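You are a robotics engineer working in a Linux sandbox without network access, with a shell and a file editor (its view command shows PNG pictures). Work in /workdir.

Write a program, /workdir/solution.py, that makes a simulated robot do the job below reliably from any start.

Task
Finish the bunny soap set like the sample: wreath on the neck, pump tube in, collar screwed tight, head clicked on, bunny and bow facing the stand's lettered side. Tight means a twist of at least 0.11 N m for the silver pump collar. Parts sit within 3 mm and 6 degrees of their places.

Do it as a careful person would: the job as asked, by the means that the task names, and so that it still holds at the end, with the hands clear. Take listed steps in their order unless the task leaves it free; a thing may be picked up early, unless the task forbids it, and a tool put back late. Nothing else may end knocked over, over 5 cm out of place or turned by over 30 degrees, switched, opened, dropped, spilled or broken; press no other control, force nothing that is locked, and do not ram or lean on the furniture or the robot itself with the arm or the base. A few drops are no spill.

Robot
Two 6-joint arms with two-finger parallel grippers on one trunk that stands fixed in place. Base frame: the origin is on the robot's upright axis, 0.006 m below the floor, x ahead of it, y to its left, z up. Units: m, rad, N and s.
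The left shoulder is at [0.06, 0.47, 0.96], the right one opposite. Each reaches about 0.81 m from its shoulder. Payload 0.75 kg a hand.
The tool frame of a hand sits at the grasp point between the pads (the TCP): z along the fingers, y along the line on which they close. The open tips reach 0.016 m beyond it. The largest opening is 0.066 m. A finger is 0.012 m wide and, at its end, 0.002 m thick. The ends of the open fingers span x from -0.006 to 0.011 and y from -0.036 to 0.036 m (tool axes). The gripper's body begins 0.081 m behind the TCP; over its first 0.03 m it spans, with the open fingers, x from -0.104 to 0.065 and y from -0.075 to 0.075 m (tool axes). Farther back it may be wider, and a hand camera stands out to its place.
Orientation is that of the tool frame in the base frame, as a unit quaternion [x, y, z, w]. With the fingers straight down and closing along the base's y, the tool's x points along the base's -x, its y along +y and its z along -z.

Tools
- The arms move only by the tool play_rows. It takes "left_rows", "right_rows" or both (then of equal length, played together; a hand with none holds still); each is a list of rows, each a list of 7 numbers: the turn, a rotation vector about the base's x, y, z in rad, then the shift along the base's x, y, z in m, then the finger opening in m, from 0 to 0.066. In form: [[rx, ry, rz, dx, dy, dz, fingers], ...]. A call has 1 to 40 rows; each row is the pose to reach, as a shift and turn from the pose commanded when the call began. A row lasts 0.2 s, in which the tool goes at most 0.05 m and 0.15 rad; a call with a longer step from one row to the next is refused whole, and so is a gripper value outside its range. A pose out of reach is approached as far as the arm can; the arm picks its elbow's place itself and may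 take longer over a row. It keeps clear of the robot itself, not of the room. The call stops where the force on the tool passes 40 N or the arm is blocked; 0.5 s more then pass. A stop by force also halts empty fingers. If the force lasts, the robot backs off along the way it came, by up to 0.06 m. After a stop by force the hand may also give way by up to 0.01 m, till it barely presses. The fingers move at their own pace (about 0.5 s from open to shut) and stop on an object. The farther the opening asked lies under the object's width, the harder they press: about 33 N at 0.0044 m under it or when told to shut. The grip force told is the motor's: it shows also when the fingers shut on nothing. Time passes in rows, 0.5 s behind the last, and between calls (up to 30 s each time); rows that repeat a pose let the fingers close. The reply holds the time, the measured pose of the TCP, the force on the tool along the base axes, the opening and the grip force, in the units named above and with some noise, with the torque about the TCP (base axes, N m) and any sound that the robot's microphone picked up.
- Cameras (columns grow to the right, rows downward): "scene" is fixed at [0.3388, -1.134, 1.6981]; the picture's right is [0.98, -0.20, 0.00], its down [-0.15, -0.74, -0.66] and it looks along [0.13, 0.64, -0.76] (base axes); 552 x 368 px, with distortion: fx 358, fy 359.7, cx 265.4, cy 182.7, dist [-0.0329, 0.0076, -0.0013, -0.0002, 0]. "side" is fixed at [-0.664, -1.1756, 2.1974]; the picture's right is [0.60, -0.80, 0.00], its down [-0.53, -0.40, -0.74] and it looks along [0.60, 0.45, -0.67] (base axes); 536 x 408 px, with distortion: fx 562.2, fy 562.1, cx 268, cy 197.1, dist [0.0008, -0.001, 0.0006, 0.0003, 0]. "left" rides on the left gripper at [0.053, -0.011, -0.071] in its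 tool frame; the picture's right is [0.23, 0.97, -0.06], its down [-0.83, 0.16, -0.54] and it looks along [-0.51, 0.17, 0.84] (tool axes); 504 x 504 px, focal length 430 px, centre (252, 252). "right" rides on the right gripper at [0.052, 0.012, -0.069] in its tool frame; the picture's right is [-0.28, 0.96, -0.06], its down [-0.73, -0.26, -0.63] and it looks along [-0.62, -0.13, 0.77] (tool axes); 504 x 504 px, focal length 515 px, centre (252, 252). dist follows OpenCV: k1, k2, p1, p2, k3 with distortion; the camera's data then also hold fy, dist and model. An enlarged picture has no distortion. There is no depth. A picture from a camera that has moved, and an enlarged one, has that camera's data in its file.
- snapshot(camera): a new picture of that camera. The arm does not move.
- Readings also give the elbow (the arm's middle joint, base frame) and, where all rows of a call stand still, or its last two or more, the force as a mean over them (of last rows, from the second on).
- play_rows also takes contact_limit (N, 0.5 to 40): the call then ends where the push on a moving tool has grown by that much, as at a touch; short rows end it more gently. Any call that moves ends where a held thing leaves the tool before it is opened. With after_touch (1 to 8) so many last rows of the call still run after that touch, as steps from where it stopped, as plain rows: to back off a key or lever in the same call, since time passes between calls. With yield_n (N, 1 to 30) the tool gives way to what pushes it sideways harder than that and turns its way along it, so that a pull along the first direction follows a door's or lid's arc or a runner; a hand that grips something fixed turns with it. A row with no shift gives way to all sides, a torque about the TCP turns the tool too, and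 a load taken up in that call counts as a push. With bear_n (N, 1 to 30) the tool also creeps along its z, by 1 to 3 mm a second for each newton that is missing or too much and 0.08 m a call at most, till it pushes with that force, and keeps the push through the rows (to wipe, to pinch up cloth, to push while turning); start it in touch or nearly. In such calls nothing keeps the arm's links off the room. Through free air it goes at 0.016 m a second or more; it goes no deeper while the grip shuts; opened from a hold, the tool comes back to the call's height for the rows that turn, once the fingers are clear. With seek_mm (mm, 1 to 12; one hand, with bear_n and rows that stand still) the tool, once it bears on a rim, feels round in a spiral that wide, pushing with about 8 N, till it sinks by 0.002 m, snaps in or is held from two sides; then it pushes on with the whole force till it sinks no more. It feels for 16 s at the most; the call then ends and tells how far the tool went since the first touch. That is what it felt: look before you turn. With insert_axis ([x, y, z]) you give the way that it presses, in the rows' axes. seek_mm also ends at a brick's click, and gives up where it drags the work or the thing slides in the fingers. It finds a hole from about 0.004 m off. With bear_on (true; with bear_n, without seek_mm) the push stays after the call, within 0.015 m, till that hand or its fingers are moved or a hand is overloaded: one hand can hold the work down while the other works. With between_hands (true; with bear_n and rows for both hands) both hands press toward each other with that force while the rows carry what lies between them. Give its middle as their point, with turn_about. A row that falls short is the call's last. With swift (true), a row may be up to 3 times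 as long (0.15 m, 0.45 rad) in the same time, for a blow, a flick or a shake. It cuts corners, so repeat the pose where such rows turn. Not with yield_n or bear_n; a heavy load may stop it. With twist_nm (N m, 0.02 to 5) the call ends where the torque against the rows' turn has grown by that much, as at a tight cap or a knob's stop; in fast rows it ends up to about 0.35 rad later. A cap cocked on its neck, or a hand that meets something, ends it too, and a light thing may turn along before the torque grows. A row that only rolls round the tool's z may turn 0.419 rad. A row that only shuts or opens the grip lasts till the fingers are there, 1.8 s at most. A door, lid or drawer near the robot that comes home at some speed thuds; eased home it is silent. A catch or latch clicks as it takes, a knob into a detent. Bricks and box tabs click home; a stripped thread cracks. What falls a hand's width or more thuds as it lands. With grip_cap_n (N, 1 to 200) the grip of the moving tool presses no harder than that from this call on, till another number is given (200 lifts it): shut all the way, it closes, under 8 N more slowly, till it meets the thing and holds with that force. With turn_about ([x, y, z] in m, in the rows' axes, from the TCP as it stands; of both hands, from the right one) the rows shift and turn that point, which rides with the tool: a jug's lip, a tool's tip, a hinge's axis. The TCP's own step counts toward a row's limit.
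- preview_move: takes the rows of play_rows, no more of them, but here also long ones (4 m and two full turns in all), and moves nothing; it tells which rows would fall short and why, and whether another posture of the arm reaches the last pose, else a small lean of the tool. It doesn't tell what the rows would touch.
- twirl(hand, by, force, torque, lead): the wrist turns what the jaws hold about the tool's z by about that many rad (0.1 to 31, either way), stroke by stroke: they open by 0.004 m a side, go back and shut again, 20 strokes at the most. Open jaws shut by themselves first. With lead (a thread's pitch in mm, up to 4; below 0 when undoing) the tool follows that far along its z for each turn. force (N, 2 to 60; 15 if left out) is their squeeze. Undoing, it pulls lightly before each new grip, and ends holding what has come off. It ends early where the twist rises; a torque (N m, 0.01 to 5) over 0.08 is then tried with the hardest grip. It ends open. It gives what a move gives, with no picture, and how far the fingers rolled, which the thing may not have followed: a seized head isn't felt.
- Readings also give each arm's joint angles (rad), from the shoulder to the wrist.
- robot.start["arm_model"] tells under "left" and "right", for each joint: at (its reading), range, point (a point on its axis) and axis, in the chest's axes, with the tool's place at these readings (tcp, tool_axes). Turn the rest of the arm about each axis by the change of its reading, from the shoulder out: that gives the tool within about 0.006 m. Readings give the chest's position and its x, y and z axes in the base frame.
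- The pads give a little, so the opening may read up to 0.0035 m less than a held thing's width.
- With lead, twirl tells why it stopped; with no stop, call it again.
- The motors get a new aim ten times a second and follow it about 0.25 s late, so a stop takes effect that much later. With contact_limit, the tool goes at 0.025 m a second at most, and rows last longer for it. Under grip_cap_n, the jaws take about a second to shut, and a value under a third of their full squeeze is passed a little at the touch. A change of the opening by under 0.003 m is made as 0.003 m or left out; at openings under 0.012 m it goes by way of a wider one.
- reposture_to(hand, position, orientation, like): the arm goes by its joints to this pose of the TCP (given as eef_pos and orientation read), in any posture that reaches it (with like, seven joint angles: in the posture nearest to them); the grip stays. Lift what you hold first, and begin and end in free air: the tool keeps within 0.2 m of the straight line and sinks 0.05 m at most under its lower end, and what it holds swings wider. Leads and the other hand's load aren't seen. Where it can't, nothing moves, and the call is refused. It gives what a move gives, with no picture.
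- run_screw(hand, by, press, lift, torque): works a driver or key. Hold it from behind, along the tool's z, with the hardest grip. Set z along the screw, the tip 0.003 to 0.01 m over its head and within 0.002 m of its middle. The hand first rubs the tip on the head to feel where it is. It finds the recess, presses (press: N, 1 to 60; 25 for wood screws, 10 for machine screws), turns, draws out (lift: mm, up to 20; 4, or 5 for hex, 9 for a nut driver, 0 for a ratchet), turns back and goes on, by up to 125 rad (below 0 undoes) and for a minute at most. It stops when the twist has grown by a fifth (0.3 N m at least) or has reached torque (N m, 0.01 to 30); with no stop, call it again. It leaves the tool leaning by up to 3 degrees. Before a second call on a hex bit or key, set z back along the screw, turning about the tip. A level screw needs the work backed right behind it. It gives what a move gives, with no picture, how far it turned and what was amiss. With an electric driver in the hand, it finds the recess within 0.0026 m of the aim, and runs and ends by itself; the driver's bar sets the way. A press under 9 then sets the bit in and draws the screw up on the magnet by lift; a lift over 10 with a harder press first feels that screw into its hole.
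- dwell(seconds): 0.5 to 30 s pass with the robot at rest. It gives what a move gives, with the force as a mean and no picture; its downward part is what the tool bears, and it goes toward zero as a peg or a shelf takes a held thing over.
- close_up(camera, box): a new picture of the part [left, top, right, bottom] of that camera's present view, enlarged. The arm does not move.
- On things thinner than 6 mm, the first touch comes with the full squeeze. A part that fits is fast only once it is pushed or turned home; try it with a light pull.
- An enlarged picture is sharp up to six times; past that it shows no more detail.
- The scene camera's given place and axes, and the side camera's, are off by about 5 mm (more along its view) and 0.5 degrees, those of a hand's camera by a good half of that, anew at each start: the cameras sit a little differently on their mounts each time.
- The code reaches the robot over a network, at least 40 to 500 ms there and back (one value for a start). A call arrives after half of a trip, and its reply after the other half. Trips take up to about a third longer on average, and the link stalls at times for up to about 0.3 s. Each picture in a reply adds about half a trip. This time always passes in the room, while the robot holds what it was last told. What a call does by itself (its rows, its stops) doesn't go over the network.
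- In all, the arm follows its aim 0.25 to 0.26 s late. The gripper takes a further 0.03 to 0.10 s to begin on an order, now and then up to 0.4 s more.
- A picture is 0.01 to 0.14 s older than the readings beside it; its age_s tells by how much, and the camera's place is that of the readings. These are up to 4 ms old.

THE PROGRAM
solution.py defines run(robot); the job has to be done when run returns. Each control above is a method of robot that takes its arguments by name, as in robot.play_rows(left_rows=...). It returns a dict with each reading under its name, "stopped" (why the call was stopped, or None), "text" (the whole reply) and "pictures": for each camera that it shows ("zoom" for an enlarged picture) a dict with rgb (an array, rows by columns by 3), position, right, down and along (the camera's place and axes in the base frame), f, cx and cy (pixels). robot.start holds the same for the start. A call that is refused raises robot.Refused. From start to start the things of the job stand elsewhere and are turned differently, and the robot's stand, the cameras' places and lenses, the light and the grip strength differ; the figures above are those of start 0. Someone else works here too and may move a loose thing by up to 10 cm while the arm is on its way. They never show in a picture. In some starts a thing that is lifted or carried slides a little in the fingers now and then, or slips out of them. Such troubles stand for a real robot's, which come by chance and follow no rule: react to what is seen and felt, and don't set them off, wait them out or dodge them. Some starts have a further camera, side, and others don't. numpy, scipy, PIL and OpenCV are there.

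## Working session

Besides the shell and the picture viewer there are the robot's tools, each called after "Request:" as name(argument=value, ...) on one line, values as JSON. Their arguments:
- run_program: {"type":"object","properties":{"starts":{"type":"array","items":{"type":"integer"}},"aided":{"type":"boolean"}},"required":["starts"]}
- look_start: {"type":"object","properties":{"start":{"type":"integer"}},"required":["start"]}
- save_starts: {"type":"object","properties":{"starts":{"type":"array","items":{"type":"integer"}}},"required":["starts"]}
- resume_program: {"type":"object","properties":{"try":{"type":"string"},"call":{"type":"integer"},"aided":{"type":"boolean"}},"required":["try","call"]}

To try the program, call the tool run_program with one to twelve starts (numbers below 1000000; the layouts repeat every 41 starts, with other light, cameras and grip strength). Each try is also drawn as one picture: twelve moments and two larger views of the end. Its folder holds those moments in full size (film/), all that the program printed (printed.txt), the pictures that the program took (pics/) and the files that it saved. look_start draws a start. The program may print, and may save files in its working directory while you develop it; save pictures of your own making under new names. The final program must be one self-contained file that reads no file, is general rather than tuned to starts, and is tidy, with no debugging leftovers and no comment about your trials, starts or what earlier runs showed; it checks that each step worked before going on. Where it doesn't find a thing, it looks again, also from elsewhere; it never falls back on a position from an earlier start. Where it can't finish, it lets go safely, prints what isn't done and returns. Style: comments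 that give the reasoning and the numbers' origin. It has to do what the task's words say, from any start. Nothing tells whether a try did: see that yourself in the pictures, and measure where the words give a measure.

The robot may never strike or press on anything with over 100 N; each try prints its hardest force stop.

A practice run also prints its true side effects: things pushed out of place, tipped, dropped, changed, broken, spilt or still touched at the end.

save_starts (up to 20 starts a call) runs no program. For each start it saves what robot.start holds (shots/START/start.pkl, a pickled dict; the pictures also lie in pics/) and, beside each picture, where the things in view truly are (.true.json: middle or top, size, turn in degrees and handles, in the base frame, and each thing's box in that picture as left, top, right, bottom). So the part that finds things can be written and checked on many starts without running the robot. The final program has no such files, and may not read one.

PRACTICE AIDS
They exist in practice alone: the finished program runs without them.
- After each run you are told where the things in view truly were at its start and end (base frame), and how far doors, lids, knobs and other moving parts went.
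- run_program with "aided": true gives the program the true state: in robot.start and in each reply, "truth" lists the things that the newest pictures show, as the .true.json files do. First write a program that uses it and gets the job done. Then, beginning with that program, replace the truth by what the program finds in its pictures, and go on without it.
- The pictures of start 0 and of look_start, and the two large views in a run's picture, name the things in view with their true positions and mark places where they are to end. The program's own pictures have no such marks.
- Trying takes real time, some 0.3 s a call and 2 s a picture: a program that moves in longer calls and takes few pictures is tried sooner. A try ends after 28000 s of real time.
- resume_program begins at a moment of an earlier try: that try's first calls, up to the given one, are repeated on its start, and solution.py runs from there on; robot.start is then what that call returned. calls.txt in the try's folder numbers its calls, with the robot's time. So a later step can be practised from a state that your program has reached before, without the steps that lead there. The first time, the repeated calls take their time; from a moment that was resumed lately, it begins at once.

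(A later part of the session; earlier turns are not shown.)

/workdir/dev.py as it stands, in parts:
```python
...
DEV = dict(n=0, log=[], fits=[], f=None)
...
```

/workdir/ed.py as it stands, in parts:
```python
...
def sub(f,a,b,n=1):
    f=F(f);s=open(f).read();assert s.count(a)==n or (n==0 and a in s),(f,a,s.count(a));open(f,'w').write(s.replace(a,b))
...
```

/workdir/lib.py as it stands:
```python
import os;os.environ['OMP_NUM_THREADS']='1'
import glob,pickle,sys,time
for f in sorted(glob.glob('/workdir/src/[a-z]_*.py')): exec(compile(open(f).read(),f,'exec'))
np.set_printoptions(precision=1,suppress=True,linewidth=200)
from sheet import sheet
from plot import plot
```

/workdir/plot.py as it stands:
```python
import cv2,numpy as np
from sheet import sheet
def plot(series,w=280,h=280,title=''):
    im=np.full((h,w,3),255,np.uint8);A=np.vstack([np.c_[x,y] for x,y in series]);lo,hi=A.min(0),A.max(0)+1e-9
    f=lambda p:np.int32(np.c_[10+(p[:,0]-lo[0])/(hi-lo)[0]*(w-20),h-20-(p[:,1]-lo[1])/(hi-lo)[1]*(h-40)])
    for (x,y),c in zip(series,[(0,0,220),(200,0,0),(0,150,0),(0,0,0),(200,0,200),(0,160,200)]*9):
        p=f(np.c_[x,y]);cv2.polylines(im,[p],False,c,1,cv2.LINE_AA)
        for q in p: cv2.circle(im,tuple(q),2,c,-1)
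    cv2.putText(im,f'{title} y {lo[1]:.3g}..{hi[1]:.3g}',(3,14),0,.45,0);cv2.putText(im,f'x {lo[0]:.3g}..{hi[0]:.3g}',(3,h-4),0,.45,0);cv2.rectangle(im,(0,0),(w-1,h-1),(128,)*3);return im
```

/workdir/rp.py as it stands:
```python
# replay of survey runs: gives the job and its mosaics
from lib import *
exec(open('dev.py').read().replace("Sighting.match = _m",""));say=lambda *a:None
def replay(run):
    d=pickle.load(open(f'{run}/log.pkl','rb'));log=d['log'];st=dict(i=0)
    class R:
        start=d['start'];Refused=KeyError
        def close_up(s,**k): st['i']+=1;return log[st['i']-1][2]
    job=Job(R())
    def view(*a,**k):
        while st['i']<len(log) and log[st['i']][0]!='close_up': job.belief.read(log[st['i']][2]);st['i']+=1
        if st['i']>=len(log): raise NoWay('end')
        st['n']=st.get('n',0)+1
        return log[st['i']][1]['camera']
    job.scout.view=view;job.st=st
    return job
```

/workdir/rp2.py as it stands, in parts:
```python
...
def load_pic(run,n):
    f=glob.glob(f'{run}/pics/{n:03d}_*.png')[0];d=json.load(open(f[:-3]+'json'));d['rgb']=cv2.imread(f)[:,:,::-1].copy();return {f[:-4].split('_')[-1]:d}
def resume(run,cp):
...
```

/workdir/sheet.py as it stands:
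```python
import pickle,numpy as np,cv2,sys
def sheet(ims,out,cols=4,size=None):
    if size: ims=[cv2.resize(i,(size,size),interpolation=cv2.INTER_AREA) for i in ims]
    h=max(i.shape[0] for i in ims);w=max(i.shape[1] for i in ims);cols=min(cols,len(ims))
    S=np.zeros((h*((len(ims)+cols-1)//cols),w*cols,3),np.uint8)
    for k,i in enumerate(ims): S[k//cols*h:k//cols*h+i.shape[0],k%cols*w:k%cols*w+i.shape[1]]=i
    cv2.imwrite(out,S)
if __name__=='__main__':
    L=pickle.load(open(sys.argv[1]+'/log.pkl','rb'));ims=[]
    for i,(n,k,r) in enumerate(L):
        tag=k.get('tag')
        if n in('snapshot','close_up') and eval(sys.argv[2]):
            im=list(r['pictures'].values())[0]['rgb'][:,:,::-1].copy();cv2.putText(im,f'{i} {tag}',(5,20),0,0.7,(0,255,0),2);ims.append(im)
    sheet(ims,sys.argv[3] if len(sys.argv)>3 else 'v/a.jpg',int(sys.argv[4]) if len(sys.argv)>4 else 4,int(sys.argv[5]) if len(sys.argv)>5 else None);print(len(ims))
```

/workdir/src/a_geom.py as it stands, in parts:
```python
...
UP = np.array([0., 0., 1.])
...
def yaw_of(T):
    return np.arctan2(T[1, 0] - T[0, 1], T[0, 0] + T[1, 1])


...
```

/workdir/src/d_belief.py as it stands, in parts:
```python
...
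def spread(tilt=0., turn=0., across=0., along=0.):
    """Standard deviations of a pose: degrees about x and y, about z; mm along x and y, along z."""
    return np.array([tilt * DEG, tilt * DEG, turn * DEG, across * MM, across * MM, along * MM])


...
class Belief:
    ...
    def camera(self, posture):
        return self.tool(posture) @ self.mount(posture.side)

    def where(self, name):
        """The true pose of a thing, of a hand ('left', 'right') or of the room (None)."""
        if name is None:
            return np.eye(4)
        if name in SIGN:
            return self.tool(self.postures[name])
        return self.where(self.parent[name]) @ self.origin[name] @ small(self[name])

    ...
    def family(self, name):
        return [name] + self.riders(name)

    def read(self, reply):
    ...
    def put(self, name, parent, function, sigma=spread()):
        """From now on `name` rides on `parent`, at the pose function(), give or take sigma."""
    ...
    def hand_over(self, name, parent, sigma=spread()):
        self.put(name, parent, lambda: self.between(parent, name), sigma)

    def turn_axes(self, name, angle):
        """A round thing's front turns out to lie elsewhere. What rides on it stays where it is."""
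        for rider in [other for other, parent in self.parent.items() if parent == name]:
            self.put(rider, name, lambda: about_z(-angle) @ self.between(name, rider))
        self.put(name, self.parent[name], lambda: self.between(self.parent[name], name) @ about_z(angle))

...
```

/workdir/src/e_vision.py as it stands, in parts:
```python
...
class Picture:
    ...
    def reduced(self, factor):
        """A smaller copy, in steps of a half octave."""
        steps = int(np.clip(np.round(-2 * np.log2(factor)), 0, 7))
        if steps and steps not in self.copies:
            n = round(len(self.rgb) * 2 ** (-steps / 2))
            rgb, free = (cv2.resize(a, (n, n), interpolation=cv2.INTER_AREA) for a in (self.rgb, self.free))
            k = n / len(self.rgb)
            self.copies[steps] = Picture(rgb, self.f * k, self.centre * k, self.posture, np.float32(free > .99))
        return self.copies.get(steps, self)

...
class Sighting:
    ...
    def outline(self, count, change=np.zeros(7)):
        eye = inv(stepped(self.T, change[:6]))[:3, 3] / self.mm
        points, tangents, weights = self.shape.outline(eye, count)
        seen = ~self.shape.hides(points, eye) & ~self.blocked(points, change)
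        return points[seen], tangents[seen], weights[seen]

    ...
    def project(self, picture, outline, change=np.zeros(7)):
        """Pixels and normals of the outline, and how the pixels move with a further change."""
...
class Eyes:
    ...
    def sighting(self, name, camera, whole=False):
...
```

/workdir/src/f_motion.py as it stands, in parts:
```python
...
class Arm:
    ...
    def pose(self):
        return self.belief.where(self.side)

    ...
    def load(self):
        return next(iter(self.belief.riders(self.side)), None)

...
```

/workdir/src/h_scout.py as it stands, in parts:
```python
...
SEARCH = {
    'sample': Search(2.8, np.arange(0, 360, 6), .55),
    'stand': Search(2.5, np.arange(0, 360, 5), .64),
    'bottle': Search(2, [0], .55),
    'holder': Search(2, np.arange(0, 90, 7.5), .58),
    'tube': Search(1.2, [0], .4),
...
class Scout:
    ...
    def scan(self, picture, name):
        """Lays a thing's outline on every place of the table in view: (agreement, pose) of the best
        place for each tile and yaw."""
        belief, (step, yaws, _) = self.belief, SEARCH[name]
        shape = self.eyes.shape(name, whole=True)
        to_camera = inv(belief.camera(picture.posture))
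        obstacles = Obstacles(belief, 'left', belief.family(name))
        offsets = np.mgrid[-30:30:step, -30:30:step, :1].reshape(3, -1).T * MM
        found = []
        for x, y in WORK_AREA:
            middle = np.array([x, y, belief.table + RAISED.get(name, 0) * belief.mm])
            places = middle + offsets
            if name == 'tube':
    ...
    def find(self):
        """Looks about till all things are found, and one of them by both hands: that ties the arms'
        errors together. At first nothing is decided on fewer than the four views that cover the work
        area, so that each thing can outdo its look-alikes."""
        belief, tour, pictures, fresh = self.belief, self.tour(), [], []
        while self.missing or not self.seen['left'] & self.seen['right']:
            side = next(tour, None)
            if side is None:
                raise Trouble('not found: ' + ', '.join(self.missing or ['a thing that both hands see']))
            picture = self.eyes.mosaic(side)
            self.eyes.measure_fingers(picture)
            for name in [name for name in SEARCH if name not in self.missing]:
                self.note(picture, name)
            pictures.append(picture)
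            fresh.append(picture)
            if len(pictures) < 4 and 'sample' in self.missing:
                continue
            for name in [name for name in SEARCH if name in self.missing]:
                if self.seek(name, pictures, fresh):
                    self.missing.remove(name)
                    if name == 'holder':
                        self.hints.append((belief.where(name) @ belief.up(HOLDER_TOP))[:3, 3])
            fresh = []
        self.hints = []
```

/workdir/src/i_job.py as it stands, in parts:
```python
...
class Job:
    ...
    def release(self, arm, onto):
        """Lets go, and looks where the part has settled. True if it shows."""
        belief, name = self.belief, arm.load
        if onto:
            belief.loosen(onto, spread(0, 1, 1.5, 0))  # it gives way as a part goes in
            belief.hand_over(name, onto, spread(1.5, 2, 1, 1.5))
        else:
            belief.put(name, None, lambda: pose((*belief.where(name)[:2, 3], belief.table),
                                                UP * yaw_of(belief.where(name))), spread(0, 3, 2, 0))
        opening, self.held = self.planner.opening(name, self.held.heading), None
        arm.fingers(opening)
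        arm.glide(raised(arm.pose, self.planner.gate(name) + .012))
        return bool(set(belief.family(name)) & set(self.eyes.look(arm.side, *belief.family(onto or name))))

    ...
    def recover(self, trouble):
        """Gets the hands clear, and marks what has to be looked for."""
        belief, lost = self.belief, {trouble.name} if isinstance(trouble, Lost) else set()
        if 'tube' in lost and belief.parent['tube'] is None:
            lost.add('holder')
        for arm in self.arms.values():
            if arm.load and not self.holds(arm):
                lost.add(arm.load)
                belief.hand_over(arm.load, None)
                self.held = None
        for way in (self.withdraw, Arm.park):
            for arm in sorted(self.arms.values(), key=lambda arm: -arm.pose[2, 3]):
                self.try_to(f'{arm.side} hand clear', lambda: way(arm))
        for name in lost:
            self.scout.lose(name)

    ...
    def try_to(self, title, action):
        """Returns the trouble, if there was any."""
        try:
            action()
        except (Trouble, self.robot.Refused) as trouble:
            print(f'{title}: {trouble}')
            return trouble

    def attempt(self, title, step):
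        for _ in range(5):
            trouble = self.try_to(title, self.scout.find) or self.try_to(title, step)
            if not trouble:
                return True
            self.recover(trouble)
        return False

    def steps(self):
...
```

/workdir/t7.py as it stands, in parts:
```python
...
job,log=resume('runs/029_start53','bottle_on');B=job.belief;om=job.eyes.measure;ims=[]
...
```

```bash
cd /workdir && cat src/g_plan.py; cat dev.py y3.py ev.py
```

```text
# ----------------------------------------------------------------------------------------------
# Choosing grasps, places and viewpoints
# ----------------------------------------------------------------------------------------------

HEADINGS = np.arange(24) * 15 * DEG
PITCHES = np.arange(-4, 6) * 12 * DEG  # the hand leans toward its camera (+) or away from it
ALL_ROUND = range(24)

# Height of the fingers' ends and of what they pass on the way down (nominal mm), squeeze (N), and the
# width between the pads for each of the HEADINGS at which loops and spout are out of the way.
Grip = namedtuple('Grip', 'tips top force widths')
GRIPS = {
    'wreath': Grip(1, 12, 8, dict.fromkeys(ALL_ROUND, 58.4)),
    'tube': Grip(5, 37, 12, dict.fromkeys(ALL_ROUND, 14.8)),
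    'collar': Grip(5, 16, 15, dict.fromkeys(ALL_ROUND, 33.3)),
    'bow': Grip(2, 14, 8, {6: 23, 18: 23, 0: 29.3, 12: 29.3}),
    'head': Grip(5, 18, 15, dict.fromkeys((23, 0, 1, 11, 12, 13), 22)),
    'soap': Grip(10, 20, 6, {0: 35.4, 12: 35.4, 6: 50, 18: 50}),
    'bottle': Grip(116.5, NECK_TOP, 30, dict.fromkeys(ALL_ROUND, 25.2)),
}
HARD = 200  # the grip_cap_n that lifts the cap
STOPOVER = 3  # the cost of setting a part down on its way
LEEWAY = 3.5 * MM  # between an open finger and the part

# Heights over its place (nominal mm) at which a part is about to meet a rim, 5 mm before it does,
# and how well it has to be centred there (mm).
GATES = {'wreath': [(27, .4)], 'tube': [(122, 1.5), (36, .5)], 'collar': [(49, 1.5), (13, .4)],
         'bow': [(38, 1.5), (16, .4)], 'head': [(11, .3)], 'soap': [(12, .4)], 'bottle': [(11, .4)]}

# Where a part is to go: on what, at which pose (a function, as the belief keeps improving), and
# by which of the HEADINGS it may be turned from that.
Target = namedtuple('Target', 'onto at turns')
Move = namedtuple('Move', 'cost side heading pitch turn')


def leaning(heading, pitch):
    return about_z(heading) @ about_y(-pitch) @ DOWN


class Planner:
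    """Rates the ways to do a step. A cost of 1 is about as bad as a hand that leans by 30 degrees."""

    def __init__(self, belief, eyes, arms):
        self.belief, self.eyes, self.arms = belief, eyes, arms
        self.failed = []  # (part, Move) that did not work out
        self.handle = 'bottle'  # the topmost part that is fast on the bottle

    def grip(self, name):
        if name != 'bottle' or self.handle == 'bottle':
            return GRIPS[name]
        grip, height = GRIPS[self.handle], SEATS[self.handle][1][2]
        return grip._replace(tips=grip.tips + height, top=max(grip.top + height, 163), force=HARD)

    def width(self, name, heading):
        return self.grip(name).widths[heading] * self.belief.mm

    def opening(self, name, heading=0):
        return min(self.width(name, heading) + 2 * LEEWAY, WIDEST)

    def lift(self, name):
        return max(GATES[name][0][0] * self.belief.mm + .01, self.gate(name) + .02)

    def gate(self, name):
        """How far over their grasp the fingers are 5 mm clear of the part."""
        return (self.grip(name).top - self.grip(name).tips) * self.belief.mm + 5 * MM

    def grasp(self, name, heading, pitch):
        """The tool's pose in the part's axes: the middle of the pads' ends on the part's axis."""
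        G = leaning(HEADINGS[heading], PITCHES[pitch]) @ pose(-np.array([3.2, 0, 14]) * MM)
        lowest = moved(G, np.array(finger(1, 0, 16)) * MM)[:, 2].min()
        middle = -3.1 if name == 'bow' and heading in (0, 12) else 0  # between ring and knot
        return pose(np.array([0, middle, self.grip(name).tips]) * self.belief.mm - UP * lowest) @ G

    def side_hold(self, place, heading):
        """Round the belly. Any lower, and the camera would sweep the table; any higher or steeper,
        and the bracket would be in the way of the hand that screws."""
        return pose(place) @ self.belief.up(76) @ leaning(heading, 80 * DEG) @ pose(-np.array([3.2, 0, 12]) * MM)

    def strain(self, obstacles, poses, points, bent=1):
        """The cost of working between these poses: of little room, and of joints near their ends."""
        qs = [self.arms[obstacles.side].reaches(T, bent=bent) for T in poses]
        if any(q is None for q in qs) or np.ptp(qs, axis=0).max() > 1.5:
            return np.inf
        gaps = np.min([obstacles.gaps(T, q, points) for T, q in zip(poses, qs)], 0)
        angles = np.array(qs) * [1, 1, 1, 1, bent, 1]
        near_end = np.maximum(1 - np.minimum(angles - LOWEST, HIGHEST - angles).min(0) / .25, 0)
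        near_end[2] += max(1.05 - angles[:, 2].min(), 0) * 2  # a nearly straight elbow moves in jerks
        return np.sum(8 * np.exp(-gaps / (4 * MM))) + np.sum(near_end ** 2) if gaps.min() > -MM else np.inf

    def costs(self, name, T, turns=(0,)):
        """Of each turn, arm, heading and pitch, with the part at the pose T and turned so."""
        costs, known = np.full((len(turns), 2, len(HEADINGS), len(PITCHES)), np.inf), {}
        for k, side in enumerate(SIGN):
            obstacles = Obstacles(self.belief, side, self.belief.family(name), alone=True)
            for (n, turn), (heading, width) in itertools.product(enumerate(turns), self.grip(name).widths.items()):
                alike = side, (turn + heading) % len(HEADINGS), width
                if alike not in known:
                    points = hand_points(self.opening(name, heading))
                    tools = [T @ about_z(HEADINGS[turn]) @ self.grasp(name, heading, pitch)
                             for pitch in range(len(PITCHES))]
                    known[alike] = [self.strain(obstacles, [A, raised(A, self.lift(name))], points) for A in tools]
                costs[n, k, heading] = known[alike]
        return costs

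    def blindness(self, name):
        """The cost, by arm and pitch, of what lies under the fingers being out of the picture."""
        under = UP * (self.gate(name) + (.003 if name == 'bottle' else .012))
        points = TIPS + np.array([under @ about_y(-pitch)[:3, :3] for pitch in PITCHES])
        pixels = [self.eyes.frame(side, 0).pixels(moved(inv(self.belief.mount(side)), points)) for side in SIGN]
        return np.maximum(20 - np.min(pixels, -1), 0) / 30

    def carry(self, name, here, there, turns):
        """The best Move from the costs where the part is to the costs of the turns where it goes."""
        widths = np.array([self.grip(name).widths.get(heading, np.inf) for heading in ALL_ROUND])
        own = (PITCHES / (30 * DEG)) ** 2 + 2 * (widths > widths.min())[:, None]
        if name == 'bow':  # leaning toward the front, the fingers would crush the loops
            own[np.outer(np.sin(HEADINGS), PITCHES) > .01] = np.inf
        total = here + own + self.blindness(name)[:, None] + there
        for move in [move for part, move in self.failed if part == name]:
            total[:, list(SIGN).index(move.side), move.heading, move.pitch] += 3
        turn, side, heading, pitch = np.unravel_index(total.argmin(), total.shape)
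        return Move(total.min(), list(SIGN)[side], heading, pitch, turns[turn])

    def on_table(self, place, yaw=0., turns=(0,)):
        return Target(None, lambda: pose((*place[:2], self.belief.table), (0, 0, yaw)), turns)

    def spots(self, name):
        """Free places on the table for a part, and the room that it has at each."""
        belief = self.belief
        grid = np.mgrid[.2:.6:.01, -.4:.4:.01].reshape(2, -1).T
        places = np.c_[grid, np.full(len(grid), belief.table)]
        places = places[outside(ConvexHull(belief.ground), places) < -.01]
        obstacles = Obstacles(belief, 'left', belief.family(name))
        room = np.min([obstacles.distances(places + UP * height).min(0) for height in (.003, .04)], 0)
        room -= BULK[name][name == 'bottle'][3] * belief.mm
        return places[room > .005], room[room > .005]

    def choose(self, name, target, held=None):
        """The next Move toward a target, and where it ends: at the target, or on the table for the
        other hand or another grasp to take over. `held` is the Move with which a hand holds it."""
        belief = self.belief
        if held:
            here = np.full((2, len(HEADINGS), len(PITCHES)), np.inf)
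            here[list(SIGN).index(held.side), held.heading, held.pitch] = 0
        else:
            here = self.costs(name, belief.where(name))[0]
        there = self.costs(name, target.at(), target.turns)
        move = self.carry(name, here, there, target.turns)
        best = move.cost, move, target
        if move.cost > here.min() + there.min() + STOPOVER and name != 'tube':  # the tube doesn't stand by itself
            best = min([best, *self.stopovers(name, here, there, target.turns)], key=lambda option: option[0])
        if best[0] == np.inf:
            raise NoWay(f'no way to take the {name} to its place')
        return best[1:]

    def stopovers(self, name, here, there, turns):
        """The likeliest places for setting a part down on its way, as (cost, first Move, Target)."""
        belief = self.belief
        places, room = self.spots(name)
        sides = [list(SIGN)[costs.min((1, 2)).argmin()] for costs in (here, there.min(0))]
        far = [np.maximum(norm((places - SHOULDER[side])[:, :2], axis=1) - .53, 0) for side in sides]
        promise = sum(far) / .04 + 4 * np.exp(-room / .012) + norm(places - belief.where(name)[:3, 3], axis=1)
        obstacles = Obstacles(belief, 'left', belief.family(name))
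        for _ in range(8):
            if not np.isfinite(promise).any():
                return
            place = places[promise.argmin()]
            promise[norm(places - place, axis=1) < .025] = np.inf
            spot = self.costs(name, pose(place), ALL_ROUND)
            for turn in ALL_ROUND:
                target = self.on_table(place, turns=(turn,))
                gap = obstacles.distances(moved(pose(place, UP * HEADINGS[turn]), bulk_points(name) * belief.mm)).min()
                first = self.carry(name, here, spot[[turn]], target.turns)
                second = self.carry(name, spot[turn], there, turns)
                if gap > 4 * MM:
                    yield STOPOVER + first.cost + second.cost + 8 * np.exp(-gap / (4 * MM)), first, target

    def cost(self, name, target):
        try:
            return self.choose(name, target)[0].cost
        except NoWay:
            return np.inf

    def clearing(self, name, target):
        """If the hands can hardly get at a part: the neighbour that should make way, and a Target for
        it. The bottle can't be carried between bow and head: the loops cover the collar."""
        belief, place = self.belief, self.belief.where(name)[:3, 3]

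        def cost_with(other, T):
            state = belief.save()
            belief.put(other, None, lambda: T)
            cost = self.cost(name, target)
            belief.restore(state)
            return cost + STOPOVER

        if self.costs(name, belief.where(name)).min() < STOPOVER:
            return None
        now = self.cost(name, target)
        loose = [other for other in GRIPS if belief.parent[other] is None and other not in (name, 'tube')
                 and (other, name) != ('bottle', 'head')]
        for other in sorted(loose, key=lambda other: norm(belief.where(other)[:3, 3] - place))[:3]:
            if cost_with(other, pose(UP * 2)) < now:
                places, room = self.spots(other)
                promise = np.minimum(room, .03) + .2 * np.minimum(norm(places - place, axis=1), .15)
                for spot in places[np.argsort(-promise)[:80:10]]:
                    aside = self.on_table(spot, yaw_of(belief.where(other)))
                    if cost_with(other, aside.at()) + self.cost(other, aside) < now:
                        return other, aside
        return None

    def bench(self, side):
        """Where the bottle should stand for this hand to work on it from straight above while the
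        other holds it, and from which heading that one comes. The place is None if it can stay."""
        belief = self.belief
        ignore = belief.family('bottle') + ['tube', 'collar']  # these will be on the bottle by then
        above, beside = (Obstacles(belief, s, ignore, alone=True) for s in (side, OTHER[side]))
        points = hand_points(WIDEST)

        def rated(place):
            tools = [pose(place) @ leaning(self.arms[side].heading(place) + turn, 0) for turn in (-2.4, -.8, .8, 2.4)]
            cost = max(self.strain(above, [belief.up(z) @ T for z in (136, 205)], points) for T in tools)
            headings = self.arms[OTHER[side]].heading(place) + np.arange(-5, 6) * .14
            if cost == np.inf:
                return cost, None
            holds = [self.side_hold(place, heading) for heading in headings]
            costs = [self.strain(beside, [T @ pose(-UP * back) for back in (0, .035, .07)], points, -1) for T in holds]
            costs += abs(headings - headings.mean())
            return cost + costs.min(), headings[costs.argmin()]

        best = (*rated(belief.where('bottle')[:3, 3]), None)
        if best[0] > 4 and belief.parent['tube'] != 'bottle':
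            for place, room in zip(*self.spots('bottle')):
                extra = 4 + 8 * np.exp(-room / (5 * MM))
                if extra < best[0]:
                    cost, heading = rated(place)
                    best = min(best, (cost + extra, heading, place), key=lambda option: option[0])
        if best[0] == np.inf:
            raise NoWay('no place where both hands can get at the bottle')
        return best[2], best[1]

    def viewpoints(self, point, ignore, slant, azimuth=None, distance=.17):
        """(Arm, pose) from which a free hand's camera sees a point between its open fingers, the
        best first: looking `slant` away from straight down and, if given, toward `azimuth`."""
        options = []
        for arm in [arm for arm in self.arms.values() if not arm.load]:
            eye = self.belief.mount(arm.side)[:3, 3]
            ray = unit(TIPS - eye)
            obstacles = Obstacles(self.belief, arm.side, alone=not self.arms[OTHER[arm.side]].load)
            for heading, pitch, farther in itertools.product(HEADINGS, PITCHES, (1, 1.4, 2)):
                T = pose(point) @ leaning(heading, pitch) @ pose(-eye - ray * distance * farther)
                q, along = arm.reaches(T, bent=1), T[:3, :3] @ ray
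                if q is not None:
                    toward = np.arctan2(along[1], along[0]) if azimuth is None else azimuth
                    cost = 4 * norm(along - leaning(toward, slant)[:3, 2]) + farther + .15 * norm(q - arm.q)
                    options.append((cost, arm, obstacles, T, q, moved(T, eye)))
        things, points = Obstacles(self.belief, 'left', ignore), hand_points(WIDEST)
        for _, arm, obstacles, T, q, eye in sorted(options, key=lambda option: option[0]):
            sight = np.linspace(point, eye, 25)
            if (things.distances(sight[4:]).min() > .012 and obstacles.other.query(sight)[0].min() > .035
                    and obstacles.gaps(T, q, points).min() > .025 and moved(T, TIPS)[2] > self.belief.table + .04):
                yield arm, T


# ---- development harness ----
import pickle, time, traceback, os
np.set_printoptions(precision=1, suppress=True, linewidth=200)
DEV = dict(n=0, log=[], fits=[], f=None)
def say(*a):
    if DEV['f'] is None: DEV['f'] = open('dev.txt', 'w')
    print(DEV['n'], *a, file=DEV['f'], flush=True)
class Spy:
    def __init__(s, r): s.r = r; s.start = r.start; s.Refused = r.Refused
    def __getattr__(s, name):
        def f(**k):
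            r = getattr(s.r, name)(**k); DEV['n'] += 1
            DEV['log'].append((name, k, {a: b for a, b in r.items() if a != 'pictures' or DEV['n'] < 45}))
            if 'truth' in r and r['truth']: DEV['truth'] = r['truth']
            if 'left_eef_pos' in r:
                h = DEV['h'] = k.get('hand') or ('left' if 'left_rows' in k else 'right' if 'right_rows' in k else DEV.get('h', 'left'))
                extra = {a: b for a, b in r.items() if not a.startswith(('left_', 'right_', 'chest')) and 'allow a turn' not in a and not a.startswith(('stopped in', 'head pan')) and a not in ('text', 'pictures', 'time', 'truth') and b is not None}
                say('!' if extra or name != 'play_rows' else '.', h[0], np.array(r[h + '_eef_pos']) * 1e3, 'F', *np.round(r[h + '_contact_force']).astype(int), 'T', r[h + '_wrist_torque'][2], 'o', round(r[h + '_opening'] * 1e3, 1), round(r[h + '_gripper_force']), {a: b for a, b in k.items() if 'rows' not in a} or '', extra or '')
            return r
        return f
_match = Sighting.match
def _m(s, p, C):
    r = _match(s, p, C); name = next((n for n in SHAPES if SHAPES[n] is s.shape), 'other')
    if not DEV.get('quiet'):
        if r: say('fit', name, f'{r[0]:.2f} chi {r[1] @ inv(C) @ r[1]:.0f} {norm(r[1][:3]) / DEG:.1f}d {norm(r[1][3:6]) * 1e3:.1f}mm')
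        o = s.outline(200, r[1]) if r else s.outline(200)
        if not hasattr(p, 'jpg'): p.jpg = cv2.imencode('.jpg', np.uint8(np.clip(p.rgb[:, :, ::-1], 0, 255)), [1, 80])[1]
        DEV['fits'].append((DEV['n'], name, r and r[0], p.jpg, s.project(p, o)[0], s.project(p, o, r[1])[0] if r else None))
    return r
Sighting.match = _m
def true_poses(truth, B):
    O = {}
    for t in truth:
        nm = {'set': 'sample'}.get(t['name'].split()[-1], t['name'].split()[-1])
        if nm in BULK and t['name'] not in ('soap dispenser bottle', 'paint bottle'):
            O[nm] = pose(np.r_[t['centre'][:2], B.table], [0, 0, t['yaw'] * DEG]) @ pose(np.array({'head': [-14.75, 0, 0], 'bow': [0, 3.4, 0], 'tube': [0, 0, 120]}.get(nm, [0, 0, 0])) * B.mm)
    return O
def tell(*names):
    for t in DEV.get('truth', []):
        if t['name'].split()[-1] in names and t['name'] not in ('soap dispenser bottle', 'paint bottle'): say('   TRUE', *[v for k, v in t.items() if k != 'size'])
def checkpoint(job, tag):
    say('CHECKPOINT', tag)
    plain = lambda o: {k: v for k, v in vars(o).items() if k not in ('robot', 'belief', 'postures', 'eyes', 'arms', 'scout', 'planner', 'held', 'failed')}
    pickle.dump(dict(n=DEV['n'], B=plain(job.belief), arms={s: plain(a) for s, a in job.arms.items()}, start=job.robot.start, job=plain(job), planner=plain(job.planner), scout=plain(job.scout)), open(f'cp_{tag}.pkl', 'wb'))
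def restore(robot, path, cls):
    d = pickle.load(open(path, 'rb')); now = robot.start; robot.start = d['start']; job = cls(robot); DEV['n'] = d['n']
    vars(job.belief).update(d['B']); vars(job).update(d['job']); vars(job.planner).update(d['planner']); vars(job.scout).update(d['scout'])
    if 'left_eef_pos' not in now: now = robot.dwell(seconds=.5)
    job.belief.postures = {s: Posture(now, s) for s in SIGN}
    for s, a in job.arms.items(): vars(a).update(d['arms'][s])
    return job
def brief(a):
    if isinstance(a, Arm): return a.side
    if isinstance(a, Move): return f'{a.side}/h{a.heading * 15}/p{PITCHES[a.pitch] / DEG:.0f}/t{a.turn * 15}/c{a.cost:.1f}'
    if isinstance(a, Target): return a.onto or str(a.at()[:2, 3] * 1e3)
    if isinstance(a, (float, np.floating)): return f'{a:.4g}'
    if isinstance(a, (tuple, list)): return '(' + ' '.join(map(brief, a)) + ')'
    if isinstance(a, np.ndarray): return str((a[:3, 3] if a.ndim == 2 else a) * 1e3)
    return '' if callable(a) else str(a)
def trace(cls, *names, before=True):
    for n in names:
        def w(s, *a, _f=getattr(cls, n), _n=n, **k):
            if before: say('>', _n, brief(a))
            r = _f(s, *a, **k)
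            if not before: say('<', _n, brief(a), '=', brief(r))
            return r
        setattr(cls, n, w)
trace(Job, 'grasp', 'inspect', 'place', 'release', 'hold_bottle', 'stroke', 'recover'); trace(Job, 'error', before=False); trace(Planner, 'choose', 'bench', before=False)
trace(Arm, 'sink', before=False)
_trim, _glide, _sink = Arm.trim, Arm.glide, Arm.sink
def lat(s, goal): return norm(apart(s.pose @ pose(DEV['pt']), goal @ pose(DEV['pt']))[3:5]) * 1e3
def _t(s, goal, point=TIPS, *a):
    DEV['pt'] = point; n = DEV['n']; e = lat(s, goal); r = _trim(s, goal, point, *a); say(f'trim {e:.1f} {DEV["n"] - n} {lat(s, goal):.1f} q3 {s.q[2]:.2f}'); return r
def _g(s, goal, *a, **k):
    r = _glide(s, goal, *a, **k)
    if k.get('step') == .003: say(f'step {lat(s, goal):.1f} {(s.pose[2, 3] - goal[2, 3]) * 1e3:.1f}')
    return r
Arm.trim, Arm.glide = _t, _g
_seek = Scout.seek
def _s(s, name, *a):
    DEV['quiet'] = True; r = _seek(s, name, *a); DEV['quiet'] = False; say('seek', name, r, brief(s.belief.where(name)), round(yaw_of(s.belief.where(name)) / DEG)); return r
Scout.seek = _s
trace(Eyes, 'bunny', before=False); trace(Scout, 'view', before=False)
def short(t):
    nm = {'set': 'sample'}.get(t['name'].split()[-1], t['name'].split()[-1])
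    return nm if nm in BULK and t['name'] not in ('soap dispenser bottle', 'paint bottle') else None
_attempt = Job.attempt
def _a(s, title, step):
    checkpoint(s, title.replace(' ', '_').replace("'", '')[:14]); r = _attempt(s, title, step)
    say('DONE' if r else 'FAILED', title, *[(short(t), *t['centre'][:2], t['foot_top_z'][0], t['yaw'], t['tilt']) for t in DEV.get('truth', []) if short(t) and (short(t) in title or short(t) == 'bottle')])
    return r
Job.attempt = _a
def _pot(self, name, T, sigma):
    height = (T[2, 3] - self.table) / self.mm
    self.put(name, None, lambda: pose((*T[:2, 3], self.table + height * self.mm), T[:3, :3]), sigma)
Belief.put_on_table = _pot
def aided_survey(job):
    job.scout.seen = {s: {'stand'} for s in SIGN}
    job.scout.missing = set()
    B = job.belief
    for n, T in true_poses(job.robot.start['truth'], B).items():
        B.put_on_table(n, T, spread(2 * (n == 'tube'), 2, 1, 2 * (n == 'tube'))); B.ground = np.vstack([B.ground, moved(T, bulk_points(n) * B.mm)[:, :2]])
    for h in ('right', 'left'):
        arm = job.arms[h]; P = np.array([.4, -SIGN[h] * .1, .78]); job.arms[OTHER[h]].park()
        for dy, pitch in ((0, -.1), (-.7 * SIGN[h], .05)):
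            eye = B.mount(h)[:3, 3]; arm.travel(pose(P) @ leaning(arm.heading(P) + dy, pitch) @ pose(-eye - unit(TIPS - eye) * .38)); p = job.eyes.take(h); job.eyes.measure_fingers(p)
            for n in SHAPES: job.eyes.measure(p, n)
            for n in ('stand', 'bottle', 'tube'): job.eyes.look(h, n)
def harness(main):
    def run(robot):
        t = time.time(); c = time.process_time()
        try: main(Spy(robot))
        except BaseException: say(traceback.format_exc()); print(traceback.format_exc()[-900:])
        pickle.dump(dict(start=robot.start, log=DEV['log']), open('log.pkl', 'wb')); pickle.dump(DEV['fits'], open('fits.pkl', 'wb'))
        say('wall', time.time() - t, 'cpu', time.process_time() - c, 'MB', __import__('resource').getrusage(0).ru_maxrss // 1024)
    return run
@harness
def run(robot):
    job = Job(robot); job.run()
    if robot.start.get('truth'):
        robot.snapshot(camera='scene')
        try: job.eyes.take(job.scout.view(job.belief.where('bottle')[:3, 3] + UP * .09, list(SEARCH), 50 * DEG, distance=.25))
        except Trouble: pass
        tell(*SEATS, 'stand')
# ev.py runs...: true final errors (aided runs)
import pickle,sys,numpy as np
w=lambda a,p=360:(a+p/2)%p-p/2
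for run in sys.argv[1:]:
    d=pickle.load(open(run+'/log.pkl','rb'));T={}
    for r in [d['start']]+[l[2] for l in d['log']]:
        for t in r.get('truth') or []:
            if t['name'] not in('soap dispenser bottle','paint bottle'): T[t['name'].split()[-1]]=t
    S=T['stand'];s=S['size'][0]/.1403;a=np.radians(S['yaw']);R=np.array([[np.cos(a),np.sin(a)],[-np.sin(a),np.cos(a)]]);o=[]
    for n,(x,y,z) in dict(bottle=(-32,0,10),soap=(34,0,9.5),wreath=(-32,0,114),collar=(-32,0,124.9),bow=(-32,-3.4,140.9),head=(-17.25,0,161.5)).items():
        t=T[n];e=R@(np.array(t['centre'][:2])-S['centre'][:2])*1e3-np.array([x,y])*s;dz=(t['foot_top_z'][0]-S['foot_top_z'][0])*1e3-z*s
        o.append(f"{n[:3]} {np.hypot(*e):.1f},{dz:.1f}"+(f" y{w(t['yaw']-S['yaw'],180 if n=='soap' else 360):.1f}" if n not in('wreath','collar') else '')+f" t{t['tilt']:.0f}")
    print(run[5:],*o,sep=' | ')
```

```bash
cd /workdir && cat rp2.py t7.py; ls runs/029_start53/pics | head -8; ls runs/029_start53/pics | wc -l; ls runs/029_start53/pics | tail -4; grep -c . runs/029_start53/calls.txt; sed -n 480,500p runs/029_start53/calls.txt | cut -c1-140; ls runs/029_start53
```

```text
# offline replay of a run from a checkpoint: replies come from the log, pictures from pics/
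from lib import *
import json
exec(open('dev.py').read());checkpoint=lambda *a:None
class End(BaseException): pass
def load_pic(run,n):
    f=glob.glob(f'{run}/pics/{n:03d}_*.png')[0];d=json.load(open(f[:-3]+'json'));d['rgb']=cv2.imread(f)[:,:,::-1].copy();return {f[:-4].split('_')[-1]:d}
def resume(run,cp):
    d=pickle.load(open(f'{run}/log.pkl','rb'));log=d['log'];path=glob.glob(f'{run}/cp_{cp}*')[0];n0=pickle.load(open(path,'rb'))['n']
    class R:
        start=[d['start'],*[l[2] for l in log[:n0] if 'left_eef_pos' in l[2]]][-1]
        class Refused(Exception): pass
        def __getattr__(s,name):
            def f(**k):
                if DEV['n']>=len(log) or (log[DEV['n']][0]=='play_rows')!=(name=='play_rows'): raise End(DEV['n'])
                r=dict(log[DEV['n']][2]);DEV['n']+=1
                if name in('snapshot','close_up'): p=list(load_pic(run,DEV['n']).values())[0];r['pictures']={'zoom':p,k['camera']:p}
                return r
            return f
    return restore(R(),path,Job),log
import rp2;from rp2 import *
rp2.say=lambda *a:None
job,log=resume('runs/029_start53','bottle_on');B=job.belief;om=job.eyes.measure;ims=[]
def m(p,n,whole=False):
    r=om(p,n,whole)
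    if whole and n=='bottle':
        print(DEV['n'],f'{r:.2f} share {job.eyes.share(p,n):.2f}',B.where(n)[:2,3]*1e3,round(yaw_of(B.where(n))/DEG),end='; ')
    return r
job.eyes.measure=m
s=job.scout.seek
def seek(*a):
    r=s(*a);print()
    if r or DEV['n']>518: print(r,B.where('bottle')[:3,3]*1e3,yaw_of(B.where('bottle'))/DEG,__import__('resource').getrusage(0).ru_maxrss//1024);sys.exit()
job.scout.seek=seek
job.attempt(*job.steps()[-2])
000_left.json
000_left.png
000_right.json
000_right.png
000_scene.json
000_scene.png
000_side.json
000_side.png
620
894_scene.json
894_scene.png
897_left.json
897_left.png
839
480 768.0 s play_rows
481 769.5 s play_rows
482 771.0 s play_rows
483 772.0 s play_rows
484 773.1 s play_rows
485 775.1 s play_rows
486 776.6 s play_rows
487 779.1 s play_rows
488 780.5 s play_rows
489 781.9 s play_rows
490 783.8 s play_rows
491 787.0 s play_rows
492 788.3 s play_rows
493 791.2 s play_rows
494 792.4 s play_rows
495 794.3 s play_rows
496 794.7 s close_up
497 795.2 s close_up
498 795.6 s close_up
499 796.2 s close_up
500 801.3 s play_rows
calls.txt
cp_bottle_on_the_.pkl
cp_bottle_within_.pkl
cp_bow_on.pkl
cp_bunny_found.pkl
cp_collar_on.pkl
cp_collar_screwed.pkl
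cp_head_clicked.pkl
cp_head_on.pkl
cp_pump_tube_in.pkl
cp_soap_on_the_st.pkl
cp_wreath_on_the_.pkl
dev.txt
film
film.png
fits.pkl
log.pkl
pics
printed.txt
solution.py
```

```bash
cd /workdir && python3 - <<'E'
import re
s=open('rp2.py').read()
s=s.replace("""def load_pic(run,n):
    f=glob.glob(f'{run}/pics/{n:03d}_*.png')[0];""","""def load_pic(run,n,log):
    fs=[f for f in sorted(glob.glob(f'{run}/pics/*.png'),key=lambda f:int(f.split('/')[-1].split('_')[0])) if '/000_' not in f]
    f=fs[sum(l[0] in('snapshot','close_up') for l in log[:n])-1];""").replace("load_pic(run,DEV['n'])","load_pic(run,DEV['n'],log)")
open('rp2.py','w').write(s)
E
grep -c 'close_up\|snapshot' runs/029_start53/calls.txt; cat lib.py; OMP_NUM_THREADS=1 timeout 550 python3 t7.py 2>&1 | tail -20
```

```text
306
import os;os.environ['OMP_NUM_THREADS']='1'
import glob,pickle,sys,time
for f in sorted(glob.glob('/workdir/src/[a-z]_*.py')): exec(compile(open(f).read(),f,'exec'))
np.set_printoptions(precision=1,suppress=True,linewidth=200)
from sheet import sheet
from plot import plot
bottle on the stand: stopped in row 5 (left hand): the held thing left the tool; the commanded pose is now the measured one
499 0.44 share 1.00 [428.9 131.1] -1; 499 0.44 share 1.00 [429.  131.1] -1; 499 0.00 share 0.66 [508. 150.] 0; 499 0.00 share 0.70 [508. 148.] 0; 499 0.00 share 1.00 [430.  88.] 0; 
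508 0.00 share 1.00 [ 560. -288.] 0; 508 0.00 share 0.54 [510. -72.] 0; 508 0.00 share 1.00 [ 352. -158.] 0; 508 0.00 share 1.00 [ 548. -284.] 0; 508 0.00 share 1.00 [ 318. -212.] 0; 
514 0.52 share 0.67 [429.3 130.4] -4; 514 0.52 share 0.67 [429.3 130.4] -3; 514 0.00 share 1.00 [ 318. -180.] 0; 514 0.00 share 0.96 [358.  56.] 0; 514 0.00 share 0.19 [ 506. -132.] 0; 
522 0.43 share 1.00 [429.5 130.3] -1; 522 0.43 share 1.00 [429.4 130.3] -1; 522 0.00 share 1.00 [350. 128.] 0; 522 0.00 share 0.96 [350. 174.] 0; 522 0.00 share 1.00 [ 572. -160.] 0; 
False [427.9 131.5 800.2] 99.48999402782827 472
```

```bash
cd /workdir && cat ed.py && cat > jumps.py <<'E'
import pickle,sys,numpy as np
for run in sys.argv[1:]:
    try: d=pickle.load(open(run+'/log.pkl','rb'))
    except Exception: continue
    txt=open(run+'/printed.txt').read()
    L=[l for l in txt.splitlines() if ':' in l and 'force' not in l]
    print(run[5:],[l[:70] for l in L[:4]])
E
python3 jumps.py runs/02[789]_* ; cat tr.py
```

```text
import glob
def F(f): return glob.glob(f'/workdir/src/{f}_*.py')[0] if len(f)==1 else f
def sub(f,a,b,n=1):
    f=F(f);s=open(f).read();assert s.count(a)==n or (n==0 and a in s),(f,a,s.count(a));open(f,'w').write(s.replace(a,b))
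def cut(f,a,b,new):
    """replace from a up to (not including) b; b=None: to the end"""
    f=F(f);s=open(f).read();assert s.count(a)==1,(f,a,s.count(a));i=s.index(a);j=len(s) if b is None else s.index(b,i+1);open(f,'w').write(s[:i]+new+s[j:])
027_start43 ['[ WARN:0@8.063] global loadsave.cpp:1617 imencodeWithMetadata Unsuppor', 'collar on: the collar is not to be seen where it should be']
027_start44 ['[ WARN:0@10.616] global loadsave.cpp:1617 imencodeWithMetadata Unsuppo', 'bow on: the bow is not to be seen where it should be', 'head clicked: the head has not clicked on']
027_start46 ['[ WARN:0@9.746] global loadsave.cpp:1617 imencodeWithMetadata Unsuppor', "soap on the stand: the left arm can't get there", "soap on the stand: the left arm can't get there", "soap on the stand: the left arm can't get there"]
027_start47 ['[ WARN:0@7.368] global loadsave.cpp:1617 imencodeWithMetadata Unsuppor']
027_start48 ['[ WARN:0@9.322] global loadsave.cpp:1617 imencodeWithMetadata Unsuppor']
027_start49 ['[ WARN:0@7.894] global loadsave.cpp:1617 imencodeWithMetadata Unsuppor', 'bow on: the bow is not to be seen where it should be']
027_start50 ['[ WARN:0@9.980] global loadsave.cpp:1617 imencodeWithMetadata Unsuppor', 'head on: the head is not to be seen where it should be']
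027_start52 ['[ WARN:0@8.258] global loadsave.cpp:1617 imencodeWithMetadata Unsuppor', 'pump tube in: the tube is not to be seen where it should be', 'head on: the head is not to be seen where it should be', 'head on: the bottle is not to be seen where it should be']
028_start46 []
028_start52 ["bottle within both hands' reach: stopped in row 5 (left hand): the hel"]
028_start60 ['wreath on the neck: the wreath is not to be seen where it should be', '    while steps and self.attempt(*steps[0]):', '    checkpoint(s, title.replace(\' \', \'_\').replace("\'", \'\')[:14]); r = ', "    pickle.dump(dict(n=DEV['n'], B=plain(job.belief), arms={s: plain(a"]
029_start53 ['bottle on the stand: stopped in row 5 (left hand): the held thing left', 'bottle on the stand: not found: bottle', 'bottle on the stand: not found: bottle', 'bottle on the stand: not found: bottle']
029_start54 ['bow on: the bow is not to be seen where it should be']
029_start55 ['wreath on the neck: the wreath is not to be seen where it should be']
029_start58 []
029_start59 ['soap on the stand: the soap sits 2.6 mm and 1 degrees off']
# tr.py run from to names...: true poses whenever they change
import pickle,sys,numpy as np
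d=pickle.load(open(sys.argv[1]+'/log.pkl','rb'));T={}
for k,r in enumerate([d['start']]+[l[2] for l in d['log']]):
    for t in r.get('truth') or []:
        n=t['name'].split()[-1]
        if t['name'] in('soap dispenser bottle','paint bottle') or n not in sys.argv[4:]: continue
        v=np.r_[np.array(t['centre'][:2])*1e3,t['foot_top_z'][0]*1e3,t['yaw'],t['tilt']]
        if n not in T or abs(v-T[n]).max()>1.5:
            T[n]=v
            if int(sys.argv[2])<=k<=int(sys.argv[3]): print(k,n,*v.round().astype(int),end='; ')
print()
```

```bash
cd /workdir && python3 - <<'E'
from ed import *
sub('h',"""        belief, (step, yaws, _) = self.belief, SEARCH[name]
""","""        belief, step = self.belief, SEARCH[name].step
        yaws = max((SEARCH[part].yaws for part in belief.family(name)), key=len)
""")
sub('h',"""            pictures.append(picture)
            fresh.append(picture)
""","""            pictures = pictures[-4:] + [picture]
            fresh.append(picture)
""")
sub('d',"""    def turn_axes(self, name, angle):""","""    def stand_on_table(self, name):
        self.put(name, None, lambda: pose((*self.where(name)[:2, 3], self.table), UP * yaw_of(self.where(name))),
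                 spread(0, 3, 2, 0))

    def turn_axes(self, name, angle):""")
sub('i',"""            belief.put(name, None, lambda: pose((*belief.where(name)[:2, 3], belief.table),
                                                UP * yaw_of(belief.where(name))), spread(0, 3, 2, 0))
""","""            belief.stand_on_table(name)
""")
sub('i',"belief.hand_over(arm.load, None)","belief.stand_on_table(arm.load)")
sub('i',"            return trouble\n","            return trouble.with_traceback(None)  # which would keep its pictures alive\n")
sub('e',"np.float32(free > .99))","np.uint8(free == FREE) * FREE)") if 0 else None
E
OMP_NUM_THREADS=1 timeout 550 python3 t7.py 2>&1 | tail -20; cat /tmp/m.py
```

```text
bottle on the stand: stopped in row 5 (left hand): the held thing left the tool; the commanded pose is now the measured one
499 0.52 share 1.00 [429.  131.1] 103; 499 0.53 share 1.00 [429. 131.] 97; 499 0.53 share 1.00 [428.9 131.2] 101; 499 0.52 share 1.00 [428.9 131.3] 107; 499 0.52 share 1.00 [429. 131.] 97; 
508 0.00 share 0.35 [500. -90.] 150; 508 0.00 share 1.00 [ 352. -154.] 112; 508 0.00 share 1.00 [ 318. -208.] 135; 508 0.00 share 0.29 [500. -90.] -30; 508 0.00 share 1.00 [ 352. -158.] -8; 
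514 0.60 share 0.71 [429.6 130.2] 57; 514 0.63 share 0.71 [429.6 130.2] 52; 514 0.61 share 0.70 [429.6 130.3] 139; 514 0.61 share 0.69 [429.6 130.1] 136; 514 0.64 share 0.70 [429.6 130.2] 64; 514 0.64 share 0.70 [429.6 130.2] 64; 514 0.50 share 1.00 [429.6 130.2] 64; 514 0.00 share 0.00 [429.6 130.2] 64; 
True [429.6 130.2 763.4] 64.07516429571014 404
import sys,resource;sys.path.insert(0,'/workdir')
from rp import *
job=replay('runs/026_start47');m=lambda:resource.getrusage(0).ru_maxrss//1024;print('base',m())
s=job.scout.seek
def seek(n,*a): r=s(n,*a);print(n,r,m(),end='; ',flush=True);return r
job.scout.seek=seek;job.scout.find()
```

```bash
cd /workdir && cat > t8.py <<'E'
import rp2;from rp2 import *
rp2.say=lambda *a:None
job,log=resume('runs/029_start53','bottle_on');B=job.belief;om=job.eyes.measure;ims=[]
def m(p,n,whole=False):
    r=om(p,n,whole)
    if whole and n=='bottle':
        s=job.eyes.sighting(n,B.camera(p.posture),True);o=s.outline(600);px=s.project(p,o)[0]
        im=np.uint8(np.clip(p.rgb[:,:,::-1],0,255));c=px.mean(0).astype(int);im=cv2.resize(im,None,fx=2,fy=2);im2=im.copy()
        for q in px: cv2.circle(im2,tuple(np.int32(q*2+1)),1,(0,0,255),-1)
        x,y=np.maximum(c*2-260,0)
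        cv2.imwrite('v/a.jpg',np.hstack([im[y:y+520,x:x+520],im2[y:y+520,x:x+520]]));print(r,[(k,round(om(p,k),2)) for k in B.family(n)]);sys.exit()
    return r
job.eyes.measure=m
job.attempt(*job.steps()[-2])
E
OMP_NUM_THREADS=1 timeout 550 python3 t8.py 2>&1 | tail -3
```

```text
bottle on the stand: stopped in row 5 (left hand): the held thing left the tool; the commanded pose is now the measured one
0.5210009082987967 [('bottle', np.float64(0.65)), ('wreath', np.float64(0.48)), ('tube', 0), ('collar', np.float64(0.71)), ('bow', np.float64(0.5)), ('head', np.float64(0.58))]
```

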